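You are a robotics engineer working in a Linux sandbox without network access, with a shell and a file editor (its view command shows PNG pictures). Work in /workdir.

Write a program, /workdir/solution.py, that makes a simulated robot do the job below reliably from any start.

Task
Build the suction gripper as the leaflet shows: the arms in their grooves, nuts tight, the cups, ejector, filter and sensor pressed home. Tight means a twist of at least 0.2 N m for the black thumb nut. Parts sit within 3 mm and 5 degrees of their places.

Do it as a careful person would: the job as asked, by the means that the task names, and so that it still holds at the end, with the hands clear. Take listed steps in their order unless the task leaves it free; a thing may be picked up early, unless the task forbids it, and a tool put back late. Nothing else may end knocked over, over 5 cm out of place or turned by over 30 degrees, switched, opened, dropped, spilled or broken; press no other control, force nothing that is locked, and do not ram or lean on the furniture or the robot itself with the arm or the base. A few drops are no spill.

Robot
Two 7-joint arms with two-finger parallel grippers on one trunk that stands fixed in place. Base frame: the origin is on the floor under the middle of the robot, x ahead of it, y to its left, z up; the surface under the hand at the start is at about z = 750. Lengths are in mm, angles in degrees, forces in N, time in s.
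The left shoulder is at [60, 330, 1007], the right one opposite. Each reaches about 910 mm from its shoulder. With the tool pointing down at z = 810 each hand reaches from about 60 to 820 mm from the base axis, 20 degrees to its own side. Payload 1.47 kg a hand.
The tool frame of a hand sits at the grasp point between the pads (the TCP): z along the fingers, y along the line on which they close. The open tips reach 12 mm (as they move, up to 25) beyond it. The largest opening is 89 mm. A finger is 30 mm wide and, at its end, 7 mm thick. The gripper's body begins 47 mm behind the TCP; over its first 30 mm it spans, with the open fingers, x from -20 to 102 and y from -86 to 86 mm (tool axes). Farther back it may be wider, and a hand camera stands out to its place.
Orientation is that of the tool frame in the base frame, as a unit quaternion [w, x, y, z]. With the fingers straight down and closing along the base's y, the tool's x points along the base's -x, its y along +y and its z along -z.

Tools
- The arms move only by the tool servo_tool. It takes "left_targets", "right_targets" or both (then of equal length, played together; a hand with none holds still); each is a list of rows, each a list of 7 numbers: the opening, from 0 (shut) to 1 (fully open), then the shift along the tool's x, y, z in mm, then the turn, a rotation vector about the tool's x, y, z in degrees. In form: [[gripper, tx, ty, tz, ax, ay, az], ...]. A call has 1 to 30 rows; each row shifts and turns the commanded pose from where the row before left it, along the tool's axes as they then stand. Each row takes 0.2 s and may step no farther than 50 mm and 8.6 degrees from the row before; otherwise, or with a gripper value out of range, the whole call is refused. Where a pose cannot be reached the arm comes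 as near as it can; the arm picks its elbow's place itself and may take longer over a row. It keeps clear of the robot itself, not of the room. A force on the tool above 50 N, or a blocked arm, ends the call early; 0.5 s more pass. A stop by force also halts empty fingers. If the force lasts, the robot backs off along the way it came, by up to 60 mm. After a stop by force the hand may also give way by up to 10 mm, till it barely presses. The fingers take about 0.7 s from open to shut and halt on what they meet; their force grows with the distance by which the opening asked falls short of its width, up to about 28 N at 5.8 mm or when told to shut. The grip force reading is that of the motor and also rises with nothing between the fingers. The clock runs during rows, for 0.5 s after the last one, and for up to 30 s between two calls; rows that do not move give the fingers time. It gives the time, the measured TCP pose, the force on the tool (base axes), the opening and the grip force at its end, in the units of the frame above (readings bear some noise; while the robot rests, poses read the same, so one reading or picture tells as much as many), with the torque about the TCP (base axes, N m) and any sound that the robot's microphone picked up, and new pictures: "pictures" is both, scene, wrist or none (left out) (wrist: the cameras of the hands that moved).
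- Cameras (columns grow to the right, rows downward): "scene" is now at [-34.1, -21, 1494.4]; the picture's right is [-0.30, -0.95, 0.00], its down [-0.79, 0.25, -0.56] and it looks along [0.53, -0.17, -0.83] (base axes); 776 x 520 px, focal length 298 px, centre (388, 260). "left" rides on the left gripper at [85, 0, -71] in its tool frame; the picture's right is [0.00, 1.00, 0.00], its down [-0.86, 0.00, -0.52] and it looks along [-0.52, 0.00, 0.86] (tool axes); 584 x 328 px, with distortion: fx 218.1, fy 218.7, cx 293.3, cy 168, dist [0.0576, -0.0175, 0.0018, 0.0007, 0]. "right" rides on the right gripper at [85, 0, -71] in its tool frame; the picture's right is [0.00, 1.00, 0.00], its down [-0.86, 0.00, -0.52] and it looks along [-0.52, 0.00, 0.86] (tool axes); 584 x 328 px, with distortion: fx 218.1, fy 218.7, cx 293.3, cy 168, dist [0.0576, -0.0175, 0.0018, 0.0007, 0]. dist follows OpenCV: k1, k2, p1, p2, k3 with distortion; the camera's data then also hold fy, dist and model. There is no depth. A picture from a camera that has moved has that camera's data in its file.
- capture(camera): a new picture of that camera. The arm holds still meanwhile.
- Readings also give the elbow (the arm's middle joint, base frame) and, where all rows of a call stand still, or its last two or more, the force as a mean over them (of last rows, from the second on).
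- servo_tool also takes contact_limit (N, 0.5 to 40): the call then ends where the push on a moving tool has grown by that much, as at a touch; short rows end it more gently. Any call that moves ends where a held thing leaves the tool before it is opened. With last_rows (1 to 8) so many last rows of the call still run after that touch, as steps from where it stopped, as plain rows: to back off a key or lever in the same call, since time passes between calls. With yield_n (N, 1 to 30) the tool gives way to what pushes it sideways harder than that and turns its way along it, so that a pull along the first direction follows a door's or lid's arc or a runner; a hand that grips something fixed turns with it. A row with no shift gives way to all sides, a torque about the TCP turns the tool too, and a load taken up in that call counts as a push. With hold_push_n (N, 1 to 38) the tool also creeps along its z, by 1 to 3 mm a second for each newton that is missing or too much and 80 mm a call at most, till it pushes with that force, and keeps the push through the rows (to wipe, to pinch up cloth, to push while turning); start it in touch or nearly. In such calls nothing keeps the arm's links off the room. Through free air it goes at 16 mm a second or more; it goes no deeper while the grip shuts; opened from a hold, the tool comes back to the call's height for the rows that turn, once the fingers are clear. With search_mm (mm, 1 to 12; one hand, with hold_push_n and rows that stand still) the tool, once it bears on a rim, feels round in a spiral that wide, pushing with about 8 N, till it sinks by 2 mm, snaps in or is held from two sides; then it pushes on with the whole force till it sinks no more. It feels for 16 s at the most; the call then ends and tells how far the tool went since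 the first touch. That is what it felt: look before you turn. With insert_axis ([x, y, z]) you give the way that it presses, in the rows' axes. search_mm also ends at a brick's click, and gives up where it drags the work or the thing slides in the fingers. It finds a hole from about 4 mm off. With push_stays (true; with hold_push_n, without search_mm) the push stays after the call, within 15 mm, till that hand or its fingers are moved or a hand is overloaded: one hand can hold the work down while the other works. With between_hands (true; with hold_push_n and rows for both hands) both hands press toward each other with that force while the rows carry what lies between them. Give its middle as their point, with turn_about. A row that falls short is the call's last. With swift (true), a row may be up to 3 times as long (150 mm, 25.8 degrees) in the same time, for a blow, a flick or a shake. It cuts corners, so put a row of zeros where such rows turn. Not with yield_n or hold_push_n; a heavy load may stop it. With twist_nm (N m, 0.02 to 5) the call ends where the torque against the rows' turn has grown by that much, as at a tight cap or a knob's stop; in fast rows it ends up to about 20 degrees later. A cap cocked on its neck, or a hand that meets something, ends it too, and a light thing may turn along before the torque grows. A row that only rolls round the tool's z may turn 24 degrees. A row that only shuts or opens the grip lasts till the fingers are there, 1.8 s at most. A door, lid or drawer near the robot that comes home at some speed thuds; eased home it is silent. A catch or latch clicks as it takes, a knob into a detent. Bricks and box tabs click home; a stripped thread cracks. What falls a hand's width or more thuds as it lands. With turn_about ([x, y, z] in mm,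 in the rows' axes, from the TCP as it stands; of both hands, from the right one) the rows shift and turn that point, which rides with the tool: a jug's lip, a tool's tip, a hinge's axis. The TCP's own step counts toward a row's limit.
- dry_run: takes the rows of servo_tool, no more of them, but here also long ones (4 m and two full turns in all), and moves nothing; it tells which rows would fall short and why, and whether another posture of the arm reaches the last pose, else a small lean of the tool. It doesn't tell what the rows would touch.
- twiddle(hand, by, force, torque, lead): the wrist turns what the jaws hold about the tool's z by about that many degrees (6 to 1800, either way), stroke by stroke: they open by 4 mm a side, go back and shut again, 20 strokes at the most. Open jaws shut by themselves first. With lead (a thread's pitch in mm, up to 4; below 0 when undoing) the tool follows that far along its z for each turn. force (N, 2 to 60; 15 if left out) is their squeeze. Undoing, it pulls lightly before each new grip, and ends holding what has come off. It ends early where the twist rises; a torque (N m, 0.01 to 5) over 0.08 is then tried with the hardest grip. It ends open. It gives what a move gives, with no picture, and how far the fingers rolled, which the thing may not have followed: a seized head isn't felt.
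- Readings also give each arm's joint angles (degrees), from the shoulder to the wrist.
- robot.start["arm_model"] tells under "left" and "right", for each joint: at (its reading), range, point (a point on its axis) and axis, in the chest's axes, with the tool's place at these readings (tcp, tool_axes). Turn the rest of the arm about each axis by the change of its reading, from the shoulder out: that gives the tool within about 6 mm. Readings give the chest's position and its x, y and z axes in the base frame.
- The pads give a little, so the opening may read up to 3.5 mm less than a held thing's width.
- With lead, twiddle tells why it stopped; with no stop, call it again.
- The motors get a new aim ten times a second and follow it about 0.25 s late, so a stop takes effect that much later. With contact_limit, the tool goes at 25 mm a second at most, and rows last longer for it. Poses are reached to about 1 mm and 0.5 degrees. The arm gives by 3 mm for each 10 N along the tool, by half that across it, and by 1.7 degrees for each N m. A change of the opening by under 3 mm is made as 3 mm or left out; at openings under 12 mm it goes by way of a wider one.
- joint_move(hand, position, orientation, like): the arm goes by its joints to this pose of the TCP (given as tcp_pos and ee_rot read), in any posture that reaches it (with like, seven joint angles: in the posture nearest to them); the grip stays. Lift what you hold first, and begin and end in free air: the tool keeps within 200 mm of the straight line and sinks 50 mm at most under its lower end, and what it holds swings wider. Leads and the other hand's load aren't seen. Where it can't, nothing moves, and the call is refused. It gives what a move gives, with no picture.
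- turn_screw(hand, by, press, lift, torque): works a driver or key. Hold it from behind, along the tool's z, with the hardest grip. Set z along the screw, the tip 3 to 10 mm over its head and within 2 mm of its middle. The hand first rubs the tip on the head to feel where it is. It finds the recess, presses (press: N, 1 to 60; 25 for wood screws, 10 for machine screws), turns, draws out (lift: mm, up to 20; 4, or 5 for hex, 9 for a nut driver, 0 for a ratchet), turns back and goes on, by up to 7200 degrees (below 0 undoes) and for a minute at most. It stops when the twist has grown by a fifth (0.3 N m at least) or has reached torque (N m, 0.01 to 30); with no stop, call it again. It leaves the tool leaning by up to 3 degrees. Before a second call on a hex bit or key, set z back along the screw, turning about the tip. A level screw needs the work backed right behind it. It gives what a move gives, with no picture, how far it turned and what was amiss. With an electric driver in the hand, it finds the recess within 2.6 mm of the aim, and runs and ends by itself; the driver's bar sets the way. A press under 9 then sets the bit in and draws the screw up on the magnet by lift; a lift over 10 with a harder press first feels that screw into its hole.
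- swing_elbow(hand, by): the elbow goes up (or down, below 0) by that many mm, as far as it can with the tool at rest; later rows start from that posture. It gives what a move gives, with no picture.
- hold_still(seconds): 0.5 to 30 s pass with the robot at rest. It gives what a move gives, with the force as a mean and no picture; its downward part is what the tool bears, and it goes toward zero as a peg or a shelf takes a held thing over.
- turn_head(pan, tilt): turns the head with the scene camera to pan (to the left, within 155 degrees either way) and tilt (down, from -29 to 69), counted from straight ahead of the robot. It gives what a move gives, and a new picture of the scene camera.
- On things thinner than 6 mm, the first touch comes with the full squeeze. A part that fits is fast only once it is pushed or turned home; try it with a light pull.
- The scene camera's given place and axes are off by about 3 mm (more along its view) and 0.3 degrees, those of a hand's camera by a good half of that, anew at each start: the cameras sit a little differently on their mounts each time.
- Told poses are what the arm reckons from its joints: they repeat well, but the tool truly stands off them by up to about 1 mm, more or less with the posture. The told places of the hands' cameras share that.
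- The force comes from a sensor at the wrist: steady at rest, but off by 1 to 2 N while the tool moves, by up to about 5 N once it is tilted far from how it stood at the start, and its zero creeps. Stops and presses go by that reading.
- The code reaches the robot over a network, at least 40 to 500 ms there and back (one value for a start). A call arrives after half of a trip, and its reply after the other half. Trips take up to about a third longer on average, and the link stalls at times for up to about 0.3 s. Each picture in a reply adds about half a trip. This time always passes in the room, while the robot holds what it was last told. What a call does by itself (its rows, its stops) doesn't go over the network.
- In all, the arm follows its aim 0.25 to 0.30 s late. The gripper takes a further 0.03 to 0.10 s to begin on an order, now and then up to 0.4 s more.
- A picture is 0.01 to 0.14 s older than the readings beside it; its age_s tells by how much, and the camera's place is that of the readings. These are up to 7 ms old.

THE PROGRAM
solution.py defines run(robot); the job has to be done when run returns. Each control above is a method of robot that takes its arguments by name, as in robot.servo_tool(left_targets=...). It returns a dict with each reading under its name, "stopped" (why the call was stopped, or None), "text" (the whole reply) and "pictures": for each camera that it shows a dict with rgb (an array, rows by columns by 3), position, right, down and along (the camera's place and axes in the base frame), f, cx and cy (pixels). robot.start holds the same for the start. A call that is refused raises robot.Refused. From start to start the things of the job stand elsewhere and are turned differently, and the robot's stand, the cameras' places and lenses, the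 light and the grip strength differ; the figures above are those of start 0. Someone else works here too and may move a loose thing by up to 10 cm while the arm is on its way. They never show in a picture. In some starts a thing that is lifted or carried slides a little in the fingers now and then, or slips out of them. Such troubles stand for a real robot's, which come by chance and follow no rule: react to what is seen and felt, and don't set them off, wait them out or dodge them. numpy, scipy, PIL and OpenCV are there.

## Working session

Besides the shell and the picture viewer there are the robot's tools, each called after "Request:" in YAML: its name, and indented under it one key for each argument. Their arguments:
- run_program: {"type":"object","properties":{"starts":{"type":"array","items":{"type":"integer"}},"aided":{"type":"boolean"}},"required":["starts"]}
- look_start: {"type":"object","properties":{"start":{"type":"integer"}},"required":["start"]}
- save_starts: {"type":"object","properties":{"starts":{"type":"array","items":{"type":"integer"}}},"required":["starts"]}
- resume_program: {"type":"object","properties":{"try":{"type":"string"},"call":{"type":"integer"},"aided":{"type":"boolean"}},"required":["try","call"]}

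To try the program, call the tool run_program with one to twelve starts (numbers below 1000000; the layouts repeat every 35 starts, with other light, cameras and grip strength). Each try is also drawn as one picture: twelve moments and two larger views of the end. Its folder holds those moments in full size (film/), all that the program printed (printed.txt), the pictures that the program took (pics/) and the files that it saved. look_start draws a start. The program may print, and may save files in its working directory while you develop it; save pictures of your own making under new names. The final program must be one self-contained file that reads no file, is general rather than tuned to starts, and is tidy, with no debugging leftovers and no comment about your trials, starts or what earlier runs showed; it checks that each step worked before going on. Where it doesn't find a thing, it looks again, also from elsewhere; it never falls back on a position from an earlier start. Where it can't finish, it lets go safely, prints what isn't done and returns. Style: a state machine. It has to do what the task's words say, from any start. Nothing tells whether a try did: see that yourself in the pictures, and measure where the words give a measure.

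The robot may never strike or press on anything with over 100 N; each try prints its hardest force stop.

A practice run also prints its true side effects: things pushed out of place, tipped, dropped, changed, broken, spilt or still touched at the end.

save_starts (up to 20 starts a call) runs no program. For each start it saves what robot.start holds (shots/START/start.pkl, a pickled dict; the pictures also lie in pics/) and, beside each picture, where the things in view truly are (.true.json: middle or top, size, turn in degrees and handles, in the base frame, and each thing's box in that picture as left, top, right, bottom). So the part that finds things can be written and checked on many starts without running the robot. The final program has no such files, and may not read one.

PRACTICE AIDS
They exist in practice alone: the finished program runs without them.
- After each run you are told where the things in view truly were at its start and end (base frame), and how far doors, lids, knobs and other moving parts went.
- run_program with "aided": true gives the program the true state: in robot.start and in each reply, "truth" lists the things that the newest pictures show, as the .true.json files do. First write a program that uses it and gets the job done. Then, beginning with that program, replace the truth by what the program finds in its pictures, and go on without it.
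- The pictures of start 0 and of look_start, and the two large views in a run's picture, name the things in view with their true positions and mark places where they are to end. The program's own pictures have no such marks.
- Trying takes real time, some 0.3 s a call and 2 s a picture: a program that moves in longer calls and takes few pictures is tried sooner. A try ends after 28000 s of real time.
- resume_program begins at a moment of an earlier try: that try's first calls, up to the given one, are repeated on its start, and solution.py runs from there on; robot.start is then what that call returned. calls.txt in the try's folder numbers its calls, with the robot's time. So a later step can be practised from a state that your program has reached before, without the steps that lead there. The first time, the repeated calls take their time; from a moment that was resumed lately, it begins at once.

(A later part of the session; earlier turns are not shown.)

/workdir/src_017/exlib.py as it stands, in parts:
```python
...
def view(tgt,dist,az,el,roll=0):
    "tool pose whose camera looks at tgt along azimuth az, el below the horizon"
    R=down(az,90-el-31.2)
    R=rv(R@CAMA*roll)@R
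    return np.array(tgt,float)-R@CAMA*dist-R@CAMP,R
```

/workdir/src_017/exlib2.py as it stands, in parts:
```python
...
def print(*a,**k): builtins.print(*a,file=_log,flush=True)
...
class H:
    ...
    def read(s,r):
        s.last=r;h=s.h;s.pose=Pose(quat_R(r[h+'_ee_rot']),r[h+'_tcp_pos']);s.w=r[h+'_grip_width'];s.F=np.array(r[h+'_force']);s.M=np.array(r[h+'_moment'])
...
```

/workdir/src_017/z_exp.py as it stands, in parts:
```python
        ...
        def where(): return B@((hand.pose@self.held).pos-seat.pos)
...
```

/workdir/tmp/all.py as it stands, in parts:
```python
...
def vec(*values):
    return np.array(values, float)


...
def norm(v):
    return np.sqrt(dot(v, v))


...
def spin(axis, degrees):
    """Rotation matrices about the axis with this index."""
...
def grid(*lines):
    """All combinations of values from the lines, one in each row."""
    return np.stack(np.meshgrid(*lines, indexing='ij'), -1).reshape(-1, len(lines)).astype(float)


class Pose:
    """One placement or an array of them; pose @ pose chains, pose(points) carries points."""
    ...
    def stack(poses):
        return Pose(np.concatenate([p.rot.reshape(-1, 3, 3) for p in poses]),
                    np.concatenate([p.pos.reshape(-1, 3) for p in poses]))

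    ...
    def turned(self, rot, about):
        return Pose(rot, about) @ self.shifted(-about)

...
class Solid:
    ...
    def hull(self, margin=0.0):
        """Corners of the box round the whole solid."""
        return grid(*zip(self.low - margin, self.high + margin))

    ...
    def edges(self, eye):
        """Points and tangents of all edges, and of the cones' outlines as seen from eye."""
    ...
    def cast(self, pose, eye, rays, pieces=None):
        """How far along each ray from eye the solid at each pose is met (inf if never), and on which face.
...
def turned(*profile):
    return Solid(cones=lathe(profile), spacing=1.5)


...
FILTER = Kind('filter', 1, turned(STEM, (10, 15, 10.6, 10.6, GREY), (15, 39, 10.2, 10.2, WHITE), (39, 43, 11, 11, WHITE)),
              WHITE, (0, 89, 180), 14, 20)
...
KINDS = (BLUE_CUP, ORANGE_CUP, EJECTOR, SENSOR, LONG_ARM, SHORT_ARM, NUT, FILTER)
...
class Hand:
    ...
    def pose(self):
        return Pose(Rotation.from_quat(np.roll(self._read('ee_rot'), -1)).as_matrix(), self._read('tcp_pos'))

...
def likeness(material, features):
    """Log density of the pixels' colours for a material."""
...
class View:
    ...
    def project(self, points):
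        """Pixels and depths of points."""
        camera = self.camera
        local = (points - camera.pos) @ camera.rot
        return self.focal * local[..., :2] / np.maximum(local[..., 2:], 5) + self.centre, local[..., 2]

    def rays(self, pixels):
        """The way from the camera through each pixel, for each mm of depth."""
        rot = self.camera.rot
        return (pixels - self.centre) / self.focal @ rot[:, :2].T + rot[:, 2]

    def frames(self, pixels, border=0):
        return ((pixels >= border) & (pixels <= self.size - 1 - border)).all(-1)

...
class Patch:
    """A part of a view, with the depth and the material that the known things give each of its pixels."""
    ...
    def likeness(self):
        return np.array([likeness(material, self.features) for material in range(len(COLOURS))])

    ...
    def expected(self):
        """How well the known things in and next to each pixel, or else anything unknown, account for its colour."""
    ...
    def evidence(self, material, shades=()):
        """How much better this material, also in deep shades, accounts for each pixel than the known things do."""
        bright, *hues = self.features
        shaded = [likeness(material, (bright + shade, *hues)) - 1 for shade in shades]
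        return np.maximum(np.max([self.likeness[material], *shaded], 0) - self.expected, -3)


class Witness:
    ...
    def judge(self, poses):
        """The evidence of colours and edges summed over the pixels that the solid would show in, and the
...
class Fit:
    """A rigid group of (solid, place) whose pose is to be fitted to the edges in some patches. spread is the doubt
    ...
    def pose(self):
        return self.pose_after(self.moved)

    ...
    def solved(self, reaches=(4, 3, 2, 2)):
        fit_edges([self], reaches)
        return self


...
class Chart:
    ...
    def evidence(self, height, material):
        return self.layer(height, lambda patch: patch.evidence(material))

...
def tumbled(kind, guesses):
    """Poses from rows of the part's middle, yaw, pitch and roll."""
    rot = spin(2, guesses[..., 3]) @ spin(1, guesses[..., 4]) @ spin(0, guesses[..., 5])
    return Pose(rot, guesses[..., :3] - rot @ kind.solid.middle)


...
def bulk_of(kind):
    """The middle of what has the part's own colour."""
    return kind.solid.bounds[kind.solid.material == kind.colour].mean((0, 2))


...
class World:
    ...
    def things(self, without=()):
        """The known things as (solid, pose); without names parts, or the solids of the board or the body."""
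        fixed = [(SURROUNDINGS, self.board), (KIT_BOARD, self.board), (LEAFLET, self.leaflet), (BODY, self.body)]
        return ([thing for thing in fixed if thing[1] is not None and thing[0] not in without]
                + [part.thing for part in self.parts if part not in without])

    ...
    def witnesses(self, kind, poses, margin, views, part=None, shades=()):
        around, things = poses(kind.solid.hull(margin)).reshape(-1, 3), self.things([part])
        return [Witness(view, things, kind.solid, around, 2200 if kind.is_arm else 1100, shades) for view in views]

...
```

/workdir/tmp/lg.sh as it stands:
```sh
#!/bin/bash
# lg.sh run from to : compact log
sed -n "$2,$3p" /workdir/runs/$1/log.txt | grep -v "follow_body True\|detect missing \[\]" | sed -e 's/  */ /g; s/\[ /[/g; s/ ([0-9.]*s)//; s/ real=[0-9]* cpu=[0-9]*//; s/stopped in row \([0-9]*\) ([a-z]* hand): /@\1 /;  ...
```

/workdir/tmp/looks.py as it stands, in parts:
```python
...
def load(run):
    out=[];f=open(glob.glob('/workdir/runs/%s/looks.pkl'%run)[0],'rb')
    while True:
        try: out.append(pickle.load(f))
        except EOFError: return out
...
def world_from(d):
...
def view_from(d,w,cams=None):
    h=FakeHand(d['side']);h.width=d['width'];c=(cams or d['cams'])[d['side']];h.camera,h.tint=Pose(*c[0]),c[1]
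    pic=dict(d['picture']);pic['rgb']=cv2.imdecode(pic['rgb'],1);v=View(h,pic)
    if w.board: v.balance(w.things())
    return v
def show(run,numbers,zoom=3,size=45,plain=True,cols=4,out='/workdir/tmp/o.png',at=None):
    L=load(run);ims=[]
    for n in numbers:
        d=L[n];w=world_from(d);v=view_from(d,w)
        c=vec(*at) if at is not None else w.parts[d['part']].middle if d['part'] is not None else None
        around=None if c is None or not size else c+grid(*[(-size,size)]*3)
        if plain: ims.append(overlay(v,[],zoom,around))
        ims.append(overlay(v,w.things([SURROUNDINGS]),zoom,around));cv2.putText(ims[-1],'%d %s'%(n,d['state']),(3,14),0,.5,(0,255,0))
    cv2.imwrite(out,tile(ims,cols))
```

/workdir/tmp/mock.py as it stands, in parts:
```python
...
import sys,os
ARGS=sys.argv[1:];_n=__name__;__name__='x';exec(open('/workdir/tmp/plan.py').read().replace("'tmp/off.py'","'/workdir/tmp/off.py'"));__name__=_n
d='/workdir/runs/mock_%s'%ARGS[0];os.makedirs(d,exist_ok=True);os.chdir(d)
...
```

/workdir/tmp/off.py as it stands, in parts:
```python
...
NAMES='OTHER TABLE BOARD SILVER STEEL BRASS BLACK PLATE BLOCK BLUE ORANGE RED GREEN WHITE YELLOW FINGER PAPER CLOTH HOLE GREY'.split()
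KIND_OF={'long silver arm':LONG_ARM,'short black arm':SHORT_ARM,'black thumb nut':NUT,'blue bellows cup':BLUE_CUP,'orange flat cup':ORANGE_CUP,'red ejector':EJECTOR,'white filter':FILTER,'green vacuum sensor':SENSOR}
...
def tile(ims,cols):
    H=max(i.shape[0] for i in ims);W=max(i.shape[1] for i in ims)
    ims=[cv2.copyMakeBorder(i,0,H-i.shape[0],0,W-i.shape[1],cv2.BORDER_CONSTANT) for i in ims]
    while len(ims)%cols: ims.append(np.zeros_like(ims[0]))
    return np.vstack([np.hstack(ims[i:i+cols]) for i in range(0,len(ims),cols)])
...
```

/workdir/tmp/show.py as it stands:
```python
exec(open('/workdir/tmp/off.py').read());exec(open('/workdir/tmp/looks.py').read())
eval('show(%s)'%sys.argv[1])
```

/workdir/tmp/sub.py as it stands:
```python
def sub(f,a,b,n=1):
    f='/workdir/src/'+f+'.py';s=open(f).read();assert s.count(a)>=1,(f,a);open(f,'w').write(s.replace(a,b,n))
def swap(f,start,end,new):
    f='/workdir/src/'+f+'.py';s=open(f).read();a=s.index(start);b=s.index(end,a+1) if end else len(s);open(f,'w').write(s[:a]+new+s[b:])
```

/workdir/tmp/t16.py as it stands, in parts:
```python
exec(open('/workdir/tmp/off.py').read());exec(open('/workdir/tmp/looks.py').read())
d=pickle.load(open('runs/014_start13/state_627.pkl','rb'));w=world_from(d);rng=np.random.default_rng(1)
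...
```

```bash
cd /workdir; cat > tmp/t18.py <<'E'
# true poses of parts in all looks (truth + edge fit) -> data/true_RUN.pkl : list per look of [(kind, rot, pos, support)]
exec(open('/workdir/tmp/off.py').read());exec(open('/workdir/tmp/looks.py').read())
def true_pose(k,t,v,w,others,cache):
    key=(t['name'],tuple(t['centre']),t['tilt'],t['yaw'])
    c=vec(*t['centre']);cands=[]
    if key in cache and cache[key][1]>.55: cands=[cache[key][0]]
    elif k.is_arm:
        for y in range(4):
            for p,r in {(0,t['tilt']),(t['tilt'],0),(0,-t['tilt']),(-t['tilt'],0)}:
                if y<2: cands.append(tumbled(k,np.r_[c,t['yaw']+90*y,p,r]))
    else:
        for y in ([0] if t['tilt']<3 or t['tilt']>177 else t['yaw']+np.arange(0,360,90)): cands.append(tumbled(k,np.r_[c,y,t['tilt'],0]))
    best=None
    patch=Patch(v,others,c+grid(*[(-k.solid.high.max(),k.solid.high.max())]*3))
    for p in cands:
        f=Fit([(k.solid,Pose())],p,(1,1,1,2,2,2),[patch],Pose(pos=c)).solved((3,2,2))
        if best is None or f.support>best.support: best=f
    if key not in cache or best.support>cache[key][1]: cache[key]=(best.pose,best.support)
    return best
for f in sorted(glob.glob('runs/%s/looks.pkl'%sys.argv[1])):
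    run=f.split('/')[1];L=load(run);out={};cache={};t0=time.time()
    for n,d in enumerate(L):
        if not d['leaflet'] or not d['truth']: continue
        w=world_from(d);v=view_from(d,w);res=[]
        for t in d['truth']:
            k=KIND_OF.get(t['name'])
            if not k or 'centre' not in t: continue
            uv,dd=v.project(vec(*t['centre'])[None])
            if not v.frames(uv,15)[0] or not 40<dd[0]<330: continue
            if k is not FILTER and n%3: continue
            near=[p for p in w.parts if p.kind is k and norm(p.middle-t['centre'])<18]
            b=true_pose(k,t,v,w,w.things(near),cache);res.append((KINDS.index(k),np.array(b.pose.rot),np.array(b.pose.pos),b.support))
        out[n]=res
    pickle.dump(out,open('data/true_%s.pkl'%run,'wb'));print(run,sum(map(len,out.values())),np.mean([r[3]>.5 for x in out.values() for r in x]),time.time()-t0,flush=True)
E
(python tmp/t18.py '017_start*' > tmp/a.txt 2>&1 &  python tmp/t18.py '01[46]_start*' > tmp/b.txt 2>&1; wait); cat tmp/a.txt tmp/b.txt
```

```text
017_start10 680 0.8852941176470588 32.04972243309021
017_start12 343 0.8658892128279884 18.598456144332886
017_start19 326 0.852760736196319 18.114638328552246
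017_start2 378 0.843915343915344 18.540647506713867
017_start21 410 0.7682926829268293 19.576813220977783
017_start25 530 0.8754716981132076 24.197226762771606
017_start28 428 0.8130841121495327 21.203245401382446
017_start29 356 0.8904494382022472 17.511532068252563
017_start31 451 0.8203991130820399 21.59257960319519
017_start33 398 0.7688442211055276 18.072601556777954
017_start67 254 0.8858267716535433 15.547577619552612
017_start7 494 0.902834008097166 22.81534433364868
014_start13 453 0.8653421633554084 22.769984006881714
014_start16 54 0.9074074074074074 5.800225257873535
014_start20 516 0.8624031007751938 28.462953090667725
014_start27 496 0.8770161290322581 25.553159475326538
014_start30 343 0.8338192419825073 18.46596336364746
014_start32 506 0.8399209486166008 23.297377109527588
014_start34 772 0.7046632124352331 38.415234327316284
014_start35 312 0.8621794871794872 17.994356393814087
014_start36 574 0.8867595818815331 27.024852991104126
014_start43 628 0.8773885350318471 30.068668127059937
014_start46 743 0.7860026917900403 27.677845001220703
014_start58 643 0.895800933125972 22.587258338928223
016_start22 25 1.0 1.151341199874878
016_start26 26 0.7307692307692307 1.3812031745910645
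016_start43 26 0.46153846153846156 1.1684787273406982
016_start8 26 0.23076923076923078 1.2094075679779053
```

```bash
cd /workdir; cat > tmp/t19.py <<'E'
# colour samples per (kind, piece, face) from true poses
exec(open('/workdir/tmp/off.py').read());exec(open('/workdir/tmp/looks.py').read())
import collections
D=collections.defaultdict(list);R=np.random.default_rng(0)
for f in sorted(glob.glob('data/true_%s.pkl'%sys.argv[1])):
    run=f[10:-4];L=load(run);T=pickle.load(open(f,'rb'))
    for n,res in T.items():
        res=[r for r in res if r[3]>.6]
        if not res: continue
        d=L[n];w=world_from(d);v=view_from(d,w)
        for ki,rot,pos,s in res:
            k=KINDS[ki];p=Pose(rot,pos);near=[q for q in w.parts if q.kind is k and norm(q.middle-p(k.solid.middle))<18]
            P=Patch(v,w.things(near),p(k.solid.hull(2)))
            dep,faces=k.solid.cast(p,P.eye,P.rays.reshape(-1,3));dep=dep.reshape(P.depth.shape);faces=faces.reshape(dep.shape)
            vis=dep<P.nearest;F=np.stack(P.features,-1)
            vis&=cv2.dilate((P.material==FINGER).view(np.uint8),np.ones((7,7),np.uint8))==0
            mat=np.where(vis,k.solid.material[faces//3],99).astype(np.uint8)
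            ok=vis&(cv2.erode(mat,np.ones((3,3),np.uint8))==cv2.dilate(mat,np.ones((3,3),np.uint8)))
            for fc in np.unique(faces[ok]):
                m=ok&(faces==fc);x=F[m]
                if len(x)>40: x=x[R.choice(len(x),40,False)]
                D[ki,int(fc)//3,int(fc)%3].append(np.c_[x,np.full(len(x),dep[m].mean())])
pickle.dump({k:np.vstack(x) for k,x in D.items()},open('data/col_%s.pkl'%sys.argv[2],'wb'))
E
(python tmp/t19.py '017_start*' a &  python tmp/t19.py '01[46]_start*' b; wait); python - <<'E'
exec(open('/workdir/tmp/off.py').read())
A,B=[pickle.load(open('data/col_%s.pkl'%s,'rb')) for s in 'ab']
import collections
D=collections.defaultdict(list)
for S in A,B:
    for (ki,pc,fc),x in S.items(): D[ki,int(KINDS[ki].solid.material[pc]),(pc if KINDS[ki] is FILTER else -1),fc if not KINDS[ki].is_arm else -1].append(x)
for (ki,m,pc,fc),x in sorted(D.items()):
    x=np.vstack(x)
    if len(x)<300: continue
    f=tuple(x[:,:3].T.astype(np.float32));Ls=np.array([likeness(j,f) for j in range(20)]);best=np.argsort(-Ls.mean(1))[:3]
    print('%-10s %-6s pc%2d f%2d n%6d'%(KINDS[ki].name,NAMES[m],pc,fc,len(x)),'bright',np.percentile(x[:,0],[2,10,30,50,70,90,98]).round(2),'r %.2f b %.2f'%tuple(np.median(x[:,1:3],0)),'own %.1f'%Ls[m].mean(),[(NAMES[j],round(float(Ls[j].mean()),1)) for j in best])
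E
```

```text
blue cup   BLUE   pc-1 f 0 n181843 bright [3.55 3.82 4.05 4.21 4.38 4.59 4.74] r -0.41 b 0.54 own 1.3 [('BLUE', 1.3), ('OTHER', -6.5), ('BLOCK', -8.4)]
blue cup   BLUE   pc-1 f 1 n 58158 bright [3.96 4.54 4.68 4.76 4.83 4.92 5.  ] r -0.44 b 0.53 own 3.1 [('BLUE', 3.1), ('OTHER', -6.5), ('BLOCK', -8.3)]
orange cup ORANGE pc-1 f 0 n 61115 bright [3.87 4.   4.14 4.24 4.36 4.56 4.91] r 0.63 b -0.78 own 0.7 [('ORANGE', 0.7), ('HOLE', -8.3), ('OTHER', -9.7)]
orange cup ORANGE pc-1 f 1 n 40914 bright [4.2  4.66 4.79 4.87 4.94 5.03 5.12] r 0.56 b -0.74 own 1.9 [('ORANGE', 1.9), ('BRASS', -7.5), ('HOLE', -7.9)]
ejector    STEEL  pc-1 f 0 n  6136 bright [4.3  4.59 4.8  4.93 5.1  5.37 5.49] r 0.01 b -0.02 own 1.6 [('STEEL', 1.6), ('SILVER', 0.9), ('WHITE', 0.5)]
ejector    STEEL  pc-1 f 1 n   732 bright [4.3  4.53 4.71 4.81 4.87 4.98 5.36] r 0.02 b -0.09 own 1.5 [('STEEL', 1.5), ('SILVER', 0.9), ('OTHER', -0.1)]
ejector    BLACK  pc-1 f 1 n  6898 bright [3.68 3.75 4.16 4.31 4.38 4.62 4.78] r 0.01 b 0.00 own -0.1 [('BLACK', -0.1), ('OTHER', -0.4), ('FINGER', -0.5)]
ejector    RED    pc-1 f 0 n 33253 bright [3.67 4.2  4.36 4.49 4.66 4.86 4.99] r 0.91 b -0.06 own 2.0 [('RED', 2.0), ('OTHER', -8.7), ('ORANGE', -11.5)]
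ejector    RED    pc-1 f 1 n 13224 bright [3.53 4.02 4.24 4.39 4.55 4.78 4.95] r 0.89 b -0.06 own 0.5 [('RED', 0.5), ('OTHER', -8.6), ('HOLE', -11.4)]
sensor     STEEL  pc-1 f 0 n 14848 bright [4.1  4.45 4.66 4.83 5.08 5.41 5.5 ] r -0.01 b -0.04 own 1.9 [('STEEL', 1.9), ('SILVER', 1.4), ('CLOTH', 1.0)]
sensor     STEEL  pc-1 f 1 n  4916 bright [4.12 4.4  4.58 4.72 4.89 5.14 5.47] r -0.01 b -0.08 own 1.9 [('STEEL', 1.9), ('SILVER', 1.1), ('PAPER', 0.3)]
sensor     GREEN  pc-1 f 0 n 13741 bright [3.69 4.15 4.46 4.62 4.76 4.89 5.01] r -0.70 b -0.45 own 2.1 [('GREEN', 2.1), ('OTHER', -7.9), ('HOLE', -11.5)]
sensor     GREEN  pc-1 f 1 n 11104 bright [3.77 3.97 4.17 4.31 4.52 4.79 4.99] r -0.61 b -0.44 own 0.2 [('GREEN', 0.2), ('OTHER', -6.9), ('BRASS', -9.8)]
sensor     WHITE  pc-1 f 1 n  1982 bright [4.6  4.8  4.94 5.31 5.46 5.54 5.58] r 0.00 b -0.08 own 2.6 [('STEEL', 2.7), ('WHITE', 2.6), ('SILVER', 2.1)]
long arm   SILVER pc-1 f-1 n114725 bright [4.42 4.63 4.91 5.07 5.31 5.52 5.62] r -0.00 b -0.01 own 4.1 [('SILVER', 4.1), ('STEEL', 3.8), ('CLOTH', 3.4)]
long arm   STEEL  pc-1 f-1 n178663 bright [4.42 4.58 4.72 4.83 4.96 5.22 5.52] r -0.01 b -0.02 own 3.3 [('STEEL', 3.3), ('SILVER', 2.7), ('CLOTH', 2.0)]
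long arm   BRASS  pc-1 f-1 n 66102 bright [3.93 4.21 4.38 4.5  4.69 4.96 5.21] r 0.15 b -0.53 own 1.6 [('BRASS', 1.6), ('HOLE', -2.0), ('YELLOW', -2.1)]
long arm   HOLE   pc-1 f-1 n  4049 bright [3.52 3.82 3.98 4.14 4.28 4.83 5.25] r -0.03 b -0.01 own -0.5 [('FINGER', 1.1), ('BLACK', 0.9), ('PLATE', 0.5)]
short arm  STEEL  pc-1 f-1 n 99445 bright [3.84 4.23 4.61 4.77 4.93 5.32 5.57] r -0.01 b -0.02 own 2.4 [('STEEL', 2.4), ('SILVER', 1.4), ('CLOTH', 1.4)]
short arm  BRASS  pc-1 f-1 n 28613 bright [2.68 3.17 3.49 3.68 3.88 4.3  4.89] r 0.15 b -0.46 own -4.8 [('HOLE', -0.8), ('OTHER', -4.7), ('BRASS', -4.8)]
short arm  BLACK  pc-1 f-1 n 53745 bright [3.22 3.42 3.68 3.9  4.13 4.46 4.65] r -0.02 b 0.03 own 2.4 [('BLACK', 2.4), ('FINGER', 2.1), ('HOLE', 1.4)]
short arm  HOLE   pc-1 f-1 n  2359 bright [2.34 2.4  2.5  2.61 3.   3.42 5.11] r -0.02 b 0.02 own -1.0 [('HOLE', -1.0), ('FINGER', -2.2), ('OTHER', -3.1)]
thumb nut  BLACK  pc-1 f 0 n 85207 bright [3.05 3.63 3.85 3.93 4.02 4.21 4.48] r -0.02 b 0.00 own 2.6 [('FINGER', 3.5), ('BLACK', 2.6), ('GREY', 2.2)]
thumb nut  BLACK  pc-1 f 1 n 79215 bright [3.86 4.23 4.35 4.44 4.57 4.77 4.92] r -0.01 b 0.00 own 4.2 [('BLACK', 4.2), ('GREY', 4.0), ('CLOTH', 2.8)]
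thumb nut  HOLE   pc-1 f 1 n 32609 bright [2.45 2.6  2.87 3.09 3.32 3.94 4.8 ] r -0.04 b 0.01 own 0.6 [('HOLE', 0.6), ('FINGER', 0.2), ('BLACK', -0.9)]
filter     STEEL  pc 0 f 0 n 21016 bright [4.05 4.46 4.77 4.95 5.25 5.4  5.5 ] r 0.00 b -0.02 own 2.7 [('STEEL', 2.7), ('SILVER', 2.5), ('CLOTH', 2.1)]
filter     STEEL  pc 0 f 1 n  5122 bright [4.42 4.53 4.73 4.85 4.94 5.33 5.5 ] r 0.01 b -0.08 own -0.4 [('STEEL', -0.4), ('OTHER', -0.7), ('SILVER', -1.5)]
filter     WHITE  pc 2 f 0 n 46518 bright [4.65 4.97 5.28 5.42 5.49 5.57 5.63] r 0.01 b -0.04 own 4.5 [('WHITE', 4.5), ('SILVER', 4.0), ('STEEL', 3.5)]
filter     WHITE  pc 3 f 0 n 36493 bright [4.55 4.97 5.27 5.4  5.48 5.55 5.61] r 0.01 b -0.04 own 4.4 [('WHITE', 4.4), ('SILVER', 3.9), ('PAPER', 3.4)]
filter     WHITE  pc 3 f 1 n 25710 bright [4.71 4.86 5.02 5.24 5.43 5.53 5.6 ] r 0.02 b -0.05 own 3.6 [('SILVER', 3.7), ('WHITE', 3.6), ('STEEL', 3.3)]
filter     GREY   pc 1 f 0 n 30735 bright [3.69 3.93 4.17 4.37 4.55 4.73 4.89] r -0.03 b 0.00 own 2.8 [('BLACK', 3.1), ('GREY', 2.8), ('PLATE', 1.8)]
filter     GREY   pc 1 f 1 n 13391 bright [3.43 3.7  3.87 3.99 4.13 4.45 4.73] r -0.02 b -0.02 own -0.2 [('FINGER', 1.3), ('BLACK', 1.2), ('HOLE', 0.1)]
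```

```bash
cd /workdir; cat > tmp/t20.py <<'E'
exec(open('/workdir/tmp/off.py').read());exec(open('/workdir/tmp/looks.py').read())
ims=[]
for run,ns in eval(sys.argv[1]):
  L=load(run);T=pickle.load(open('data/true_%s.pkl'%run,'rb'))
  for n in ns:
    d=L[n];w=world_from(d);v=view_from(d,w)
    r=[r for r in T[n] if KINDS[r[0]] is FILTER][0];tp=Pose(r[1],r[2]);part=next((p for p in w.parts if p.kind is FILTER),None)
    flip=tp@Pose().turned(spin(1,180),bulk_of(FILTER))
    wit=w.witnesses(FILTER,Pose.stack([tp,flip]),12,[v],part)[0]
    e=wit.edges.copy();tot=wit.judge(Pose.stack([tp,flip]));wit.edges=e*0;col=wit.judge(Pose.stack([tp,flip]))[0]
    print(run,n,'support %.2f'%r[3],'gain',v.gain,'total',tot[0],'colour',col,'area',tot[1])
    P=Patch(v,w.things([part]),tp(FILTER.solid.hull(10)))
    dep,faces=FILTER.solid.cast(tp,P.eye,P.rays.reshape(-1,3));F=np.stack(P.features,-1).reshape(-1,3)
    for pc in range(4):
        m=np.isfinite(dep)&(faces//3==pc)
        if m.sum()>5: print('   piece',pc,np.median(F[m],0),{NAMES[j]:round(float(np.median(P.likeness[j].ravel()[m])),1) for j in (WHITE,GREY,STEEL,BLACK,SILVER)},'exp %.1f'%np.median(P.expected.ravel()[m]))
    row=[np.ascontiguousarray((v.rgb[P.window]*v.gain).clip(0,255).astype(np.uint8)[...,::-1])]+[np.repeat(((P.evidence(m)+3)*40).clip(0,255).astype(np.uint8)[...,None],3,2) for m in (WHITE,GREY,STEEL)]
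    ims+=[cv2.resize(i,(200,240),interpolation=cv2.INTER_NEAREST) for i in row]
cv2.imwrite('tmp/o.png',tile(ims,8))
E
python tmp/t20.py "[('017_start10',[129,130,134,140,151,152]),('017_start25',[145,146,172,173])]"
```

```text
017_start10 129 support 0.92 gain [0.79 0.79 0.8 ] total [  683.57 -2280.48] colour [  425.31 -2052.95] area [1503 1863]
   piece 0 [ 4.87 -0.09  0.07] {'WHITE': -3.7, 'GREY': -0.4, 'STEEL': -2.4, 'BLACK': -3.1, 'SILVER': -2.1} exp -0.6
   piece 1 [ 4.45 -0.03  0.02] {'WHITE': -2.1, 'GREY': 3.1, 'STEEL': 1.9, 'BLACK': 4.5, 'SILVER': 0.8} exp 1.6
   piece 2 [ 5.25  0.01 -0.04] {'WHITE': 4.5, 'GREY': -0.7, 'STEEL': 4.5, 'BLACK': 1.8, 'SILVER': 4.3} exp 2.8
   piece 3 [ 4.8  -0.05  0.02] {'WHITE': 0.1, 'GREY': 5.3, 'STEEL': 4.2, 'BLACK': 2.2, 'SILVER': 3.5} exp 2.4
017_start10 130 support 0.71 gain [1.07 1.06 1.06] total [ 1059.04 -1246.07] colour [ 821.03 -887.26] area [1458 1296]
   piece 0 [ 4.81 -0.04  0.02] {'WHITE': 0.5, 'GREY': -0.6, 'STEEL': 4.2, 'BLACK': 1.1, 'SILVER': 3.5} exp 2.6
   piece 1 [ 4.32 -0.06  0.05] {'WHITE': -3.7, 'GREY': 0.9, 'STEEL': 1.2, 'BLACK': 4.3, 'SILVER': 0.1} exp 1.6
   piece 2 [ 5.34  0.01 -0.04] {'WHITE': 4.7, 'GREY': -1.3, 'STEEL': 4.4, 'BLACK': 1.3, 'SILVER': 4.3} exp 4.0
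   piece 3 [ 5.34  0.01 -0.04] {'WHITE': 4.6, 'GREY': -1.3, 'STEEL': 4.5, 'BLACK': 1.3, 'SILVER': 4.7} exp 3.4
017_start10 134 support 0.76 gain [0.94 0.92 0.93] total [ 1600.26 -1119.8 ] colour [1366.5  -761.11] area [1485 1305]
   piece 0 [ 4.89 -0.03  0.02] {'WHITE': 1.5, 'GREY': 0.4, 'STEEL': 4.3, 'BLACK': 1.4, 'SILVER': 4.1} exp 2.5
   piece 1 [ 4.28 -0.05  0.03] {'WHITE': -3.8, 'GREY': 1.3, 'STEEL': 1.4, 'BLACK': 4.5, 'SILVER': 0.2} exp 1.6
   piece 2 [ 5.27  0.01 -0.04] {'WHITE': 4.6, 'GREY': -0.8, 'STEEL': 4.3, 'BLACK': 1.7, 'SILVER': 4.1} exp 3.3
   piece 3 [ 5.29  0.01 -0.04] {'WHITE': 4.5, 'GREY': -1.0, 'STEEL': 4.4, 'BLACK': 1.5, 'SILVER': 4.3} exp 3.4
017_start10 140 support 0.76 gain [1.1  1.08 1.09] total [ 1309.69 -1159.76] colour [1080.1  -782.62] area [1449 1278]
   piece 0 [ 4.87 -0.03  0.01] {'WHITE': 1.9, 'GREY': 1.1, 'STEEL': 4.7, 'BLACK': 1.9, 'SILVER': 4.4} exp 2.6
   piece 1 [ 4.28 -0.06  0.04] {'WHITE': -3.9, 'GREY': 0.8, 'STEEL': 1.4, 'BLACK': 4.1, 'SILVER': 0.1} exp 1.2
   piece 2 [ 5.31  0.01 -0.04] {'WHITE': 4.6, 'GREY': -1.1, 'STEEL': 4.4, 'BLACK': 1.4, 'SILVER': 4.3} exp 3.6
   piece 3 [ 5.32  0.01 -0.04] {'WHITE': 4.5, 'GREY': -1.1, 'STEEL': 4.7, 'BLACK': 1.4, 'SILVER': 4.7} exp 3.5
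017_start10 151 support 0.85 gain [0.9  0.91 0.92] total [ 375.98 -405.15] colour [ 153.28 -408.78] area [420 388]
   piece 0 [ 4.47 -0.06  0.05] {'WHITE': -3.7, 'GREY': 1.2, 'STEEL': 1.7, 'BLACK': 1.6, 'SILVER': 0.3} exp 1.4
   piece 1 [ 4.35 -0.05  0.03] {'WHITE': -3.3, 'GREY': 1.6, 'STEEL': 1.9, 'BLACK': 4.7, 'SILVER': 0.7} exp 1.7
   piece 2 [ 5.18 -0.02 -0.01] {'WHITE': 3.8, 'GREY': 0.5, 'STEEL': 5.1, 'BLACK': 1.4, 'SILVER': 5.5} exp 2.5
   piece 3 [ 5.16 -0.02 -0.  ] {'WHITE': 3.6, 'GREY': 0.7, 'STEEL': 5.1, 'BLACK': 1.5, 'SILVER': 5.5} exp 2.5
017_start10 152 support 0.85 gain [0.83 0.83 0.85] total [ 788.08 -455.05] colour [ 630.14 -452.45] area [424 384]
   piece 0 [ 4.79 -0.01  0.01] {'WHITE': 1.1, 'GREY': -1.5, 'STEEL': 3.7, 'BLACK': 0.8, 'SILVER': 3.2} exp 2.8
   piece 1 [ 4.65 -0.02  0.01] {'WHITE': 0.5, 'GREY': 4.8, 'STEEL': 3.2, 'BLACK': 4.6, 'SILVER': 2.2} exp 2.1
   piece 2 [ 4.96 -0.04  0.02] {'WHITE': 1.7, 'GREY': 4.4, 'STEEL': 4.4, 'BLACK': 2.0, 'SILVER': 4.2} exp 1.7
   piece 3 [ 4.93 -0.04  0.02] {'WHITE': 1.5, 'GREY': 4.5, 'STEEL': 4.1, 'BLACK': 2.0, 'SILVER': 3.9} exp 1.6
017_start25 145 support 0.48 gain [0.75 0.75 0.73] total [  410.14 -2572.66] colour [  491.98 -1793.03] area [1296 1557]
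   piece 1 [ 4.18  0.01 -0.05] {'WHITE': -3.0, 'GREY': 3.2, 'STEEL': -2.2, 'BLACK': 2.4, 'SILVER': -3.3} exp 3.3
   piece 2 [ 5.19  0.03 -0.09] {'WHITE': 2.8, 'GREY': -1.7, 'STEEL': 2.7, 'BLACK': 0.1, 'SILVER': 3.1} exp 3.1
   piece 3 [5.3 0.  0. ] {'WHITE': 4.0, 'GREY': -0.9, 'STEEL': 5.0, 'BLACK': 1.2, 'SILVER': 5.9} exp 3.1
017_start25 146 support 0.52 gain [0.76 0.74 0.72] total [  268.16 -1044.15] colour [ 331.35 -585.38] area [524 592]
   piece 1 [ 4.49  0.03 -0.06] {'WHITE': -1.1, 'GREY': 0.5, 'STEEL': 0.9, 'BLACK': 0.6, 'SILVER': -0.8} exp 1.9
   piece 2 [5.31 0.   0.  ] {'WHITE': 4.0, 'GREY': -1.0, 'STEEL': 5.0, 'BLACK': 1.2, 'SILVER': 5.9} exp 3.2
   piece 3 [5.31 0.   0.  ] {'WHITE': 4.0, 'GREY': -1.0, 'STEEL': 5.0, 'BLACK': 1.2, 'SILVER': 5.9} exp 3.2
017_start25 172 support 0.63 gain [0.76 0.76 0.75] total [ -240.73 -2751.69] colour [ -307.8  -2351.39] area [1413 1683]
   piece 1 [ 4.39 -0.04 -0.01] {'WHITE': -3.3, 'GREY': 2.6, 'STEEL': -0.4, 'BLACK': 1.8, 'SILVER': -1.2} exp 1.1
   piece 2 [ 5.3   0.   -0.02] {'WHITE': 4.0, 'GREY': -1.0, 'STEEL': 4.9, 'BLACK': 1.2, 'SILVER': 4.7} exp 3.2
   piece 3 [5.32 0.   0.  ] {'WHITE': 3.9, 'GREY': -1.1, 'STEEL': 4.9, 'BLACK': 1.1, 'SILVER': 5.9} exp 3.4
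017_start25 173 support 0.73 gain [0.75 0.75 0.73] total [-1695.28 -3915.31] colour [-1772.3  -3499.75] area [1341 1728]
   piece 1 [ 4.46 -0.06  0.04] {'WHITE': -3.3, 'GREY': -0.9, 'STEEL': -0.5, 'BLACK': 1.3, 'SILVER': -1.0} exp 1.3
   piece 2 [5.31 0.   0.  ] {'WHITE': 4.0, 'GREY': -1.0, 'STEEL': 5.0, 'BLACK': 1.2, 'SILVER': 5.9} exp 3.2
   piece 3 [5.31 0.   0.  ] {'WHITE': 4.0, 'GREY': -1.0, 'STEEL': 5.0, 'BLACK': 1.2, 'SILVER': 5.9} exp 5.9
```

```bash
cd /workdir; python - <<'E'
exec(open('/workdir/tmp/sub.py').read())
sub('e_world','''    return kind.solid.bounds[kind.solid.material == kind.colour].mean((0, 2))''','''    bounds = kind.solid.bounds[kind.solid.material == kind.colour]
    return np.average(bounds.mean(2), 0, np.ptp(bounds, axis=2).prod(1))''')
E
python tmp/t20.py "[('017_start10',[129,130,134,140,151,152]),('017_start25',[145,146,172,173])]" | grep -v piece
```

```text
017_start10 129 support 0.92 gain [0.79 0.79 0.8 ] total [ 771.39 1887.71] colour [ 531.15 1842.96] area [1548 1710]
017_start10 130 support 0.71 gain [1.07 1.06 1.06] total [1077.49  213.65] colour [797.11 147.08] area [1485 1377]
017_start10 134 support 0.76 gain [0.94 0.92 0.93] total [1703.58  507.25] colour [1445.18  413.52] area [1476 1395]
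017_start10 140 support 0.76 gain [1.1  1.08 1.09] total [1311.47  280.23] colour [1058.82  191.8 ] area [1476 1377]
017_start10 151 support 0.85 gain [0.9  0.91 0.92] total [ 375.98 -429.8 ] colour [ 153.28 -577.96] area [420 416]
017_start10 152 support 0.85 gain [0.83 0.83 0.85] total [ 786.4  -429.75] colour [ 621.54 -506.67] area [420 404]
017_start25 145 support 0.48 gain [0.75 0.75 0.73] total [  526.56 -2053.2 ] colour [  583.96 -1656.91] area [1269 1359]
017_start25 146 support 0.52 gain [0.76 0.74 0.72] total [ 268.16 -646.48] colour [ 331.35 -448.18] area [524 532]
017_start25 172 support 0.63 gain [0.76 0.76 0.75] total [ -174.18 -1921.16] colour [ -206.93 -1696.06] area [1368 1485]
017_start25 173 support 0.73 gain [0.75 0.75 0.73] total [-1767.41 -2891.18] colour [-1851.52 -2624.06] area [1395 1512]
```

View /workdir/tmp/o.png

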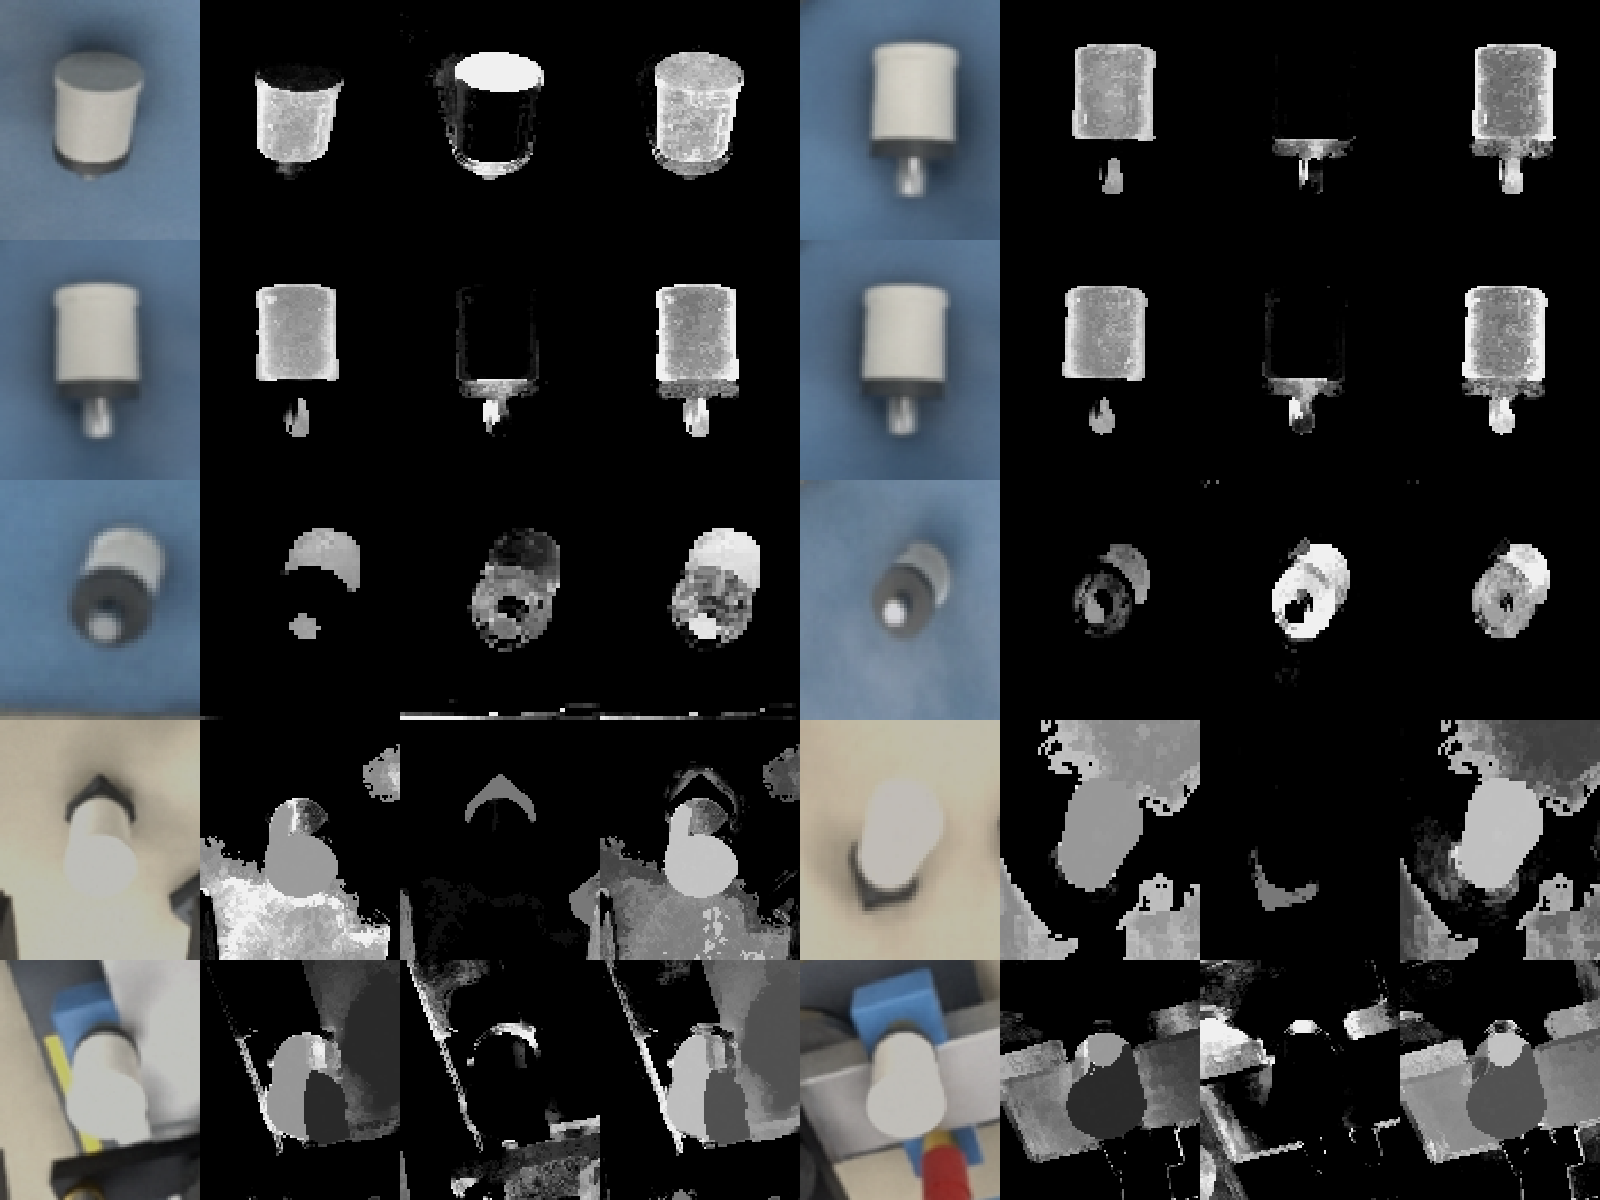

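```bash
cd /workdir; python tmp/show.py "'017_start67',[50,51,52,53],zoom=2,size=110,cols=2,plain=False,at=(580,-150,815)"; tmp/lg.sh 017_start67 330 776 170 | grep "pick\|refresh\|PRINT" | head -50
```

```text
 pick short arm [532.3 278.1 769.5] -> middle arm stages 0: none
PRINT There is no way to take the short arm where it lies. 
 pick short arm [222. -252.9 822.1] -> middle arm stages 1: left c11.6 lean 16 alpha 15 roll -1 open 42 at [221.8 -246.1 836.1]
 refresh short arm False est [222. -252.9 822.1] tilt 1.5 yaw 90.6 | true err [-350. -100.9 7.1] tilt 41 yaw 109.0
PRINT The short arm is not where it was. 
 pick short arm [215.9 -195.6 769.1] -> middle arm stages 0: none
PRINT There is no way to take the short arm where it lies. 
 pick short arm [230.8 -88.4 820.9] -> middle arm stages 1: left c12.9 lean 13 alpha 15 roll 10 open 42 at [234. -84.1 835.5]
 refresh short arm False est [230.8 -88.4 820.9] tilt 12.5 yaw 81.7 | true err [-341.2 63.6 5.9] tilt 41 yaw 109.0
PRINT The short arm is not where it was. 
 pick short arm [303.7 -603.5 861.6] -> middle arm stages 2: right c22.1 lean 35 alpha 0 roll 35 open 42 at [304.1 -598.3 868.9]
 refresh short arm False est [303.7 -603.5 861.6] tilt 35.5 yaw 175.3 | true err [-268.3 -451.5 46.6] tilt 41 yaw 109.0
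PRINT The short arm is not where it was. 
 pick short arm [634. -88.1 795.4] -> middle arm stages 0: none
PRINT There is no way to take the short arm where it lies. 
 pick short arm [202. 123. 769.9] -> middle arm stages 0: none
PRINT There is no way to take the short arm where it lies. 
 pick short arm [200. -285. 804.7] -> middle arm stages 3: left c55.9 lean 30 alpha 90 roll 3 open 42 at [216.3 -297.8 825.6]
 refresh short arm False est [200. -285. 804.7] tilt 87.4 yaw 89.4 | true err [-372. -133. -10.3] tilt 41 yaw 109.0
PRINT The short arm is not where it was. 
 pick short arm [307.3 435.2 816.9] -> middle arm stages 2: left c34.1 lean 60 alpha 30 roll 1 open 42 at [257.7 463.6 823.6]
 refresh short arm False est [307.3 435.2 816.9] tilt 90.0 yaw -1.0 | true err [-264.7 587.2 1.9] tilt 41 yaw 109.0
PRINT The short arm is not where it was. 
 pick short arm [567.4 -179.7 794. ] -> middle arm stages 2: left c30.8 lean 19 alpha 30 roll 3 open 42 at [521.4 -154.5 816.8]
 refresh short arm False est [567.4 -179.7 794. ] tilt 49.1 yaw 138.0 | true err [-4.6 -27.7 -21. ] tilt 41 yaw 109.0
PRINT The short arm is not where it was. 
PRINT the body is not where it was. 
PRINT Not done: middle arm, left nut, right nut, middle nut, far cup of the left arm, near cup of the left arm, far cup of the right arm, near cup of the right arm, far c
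```

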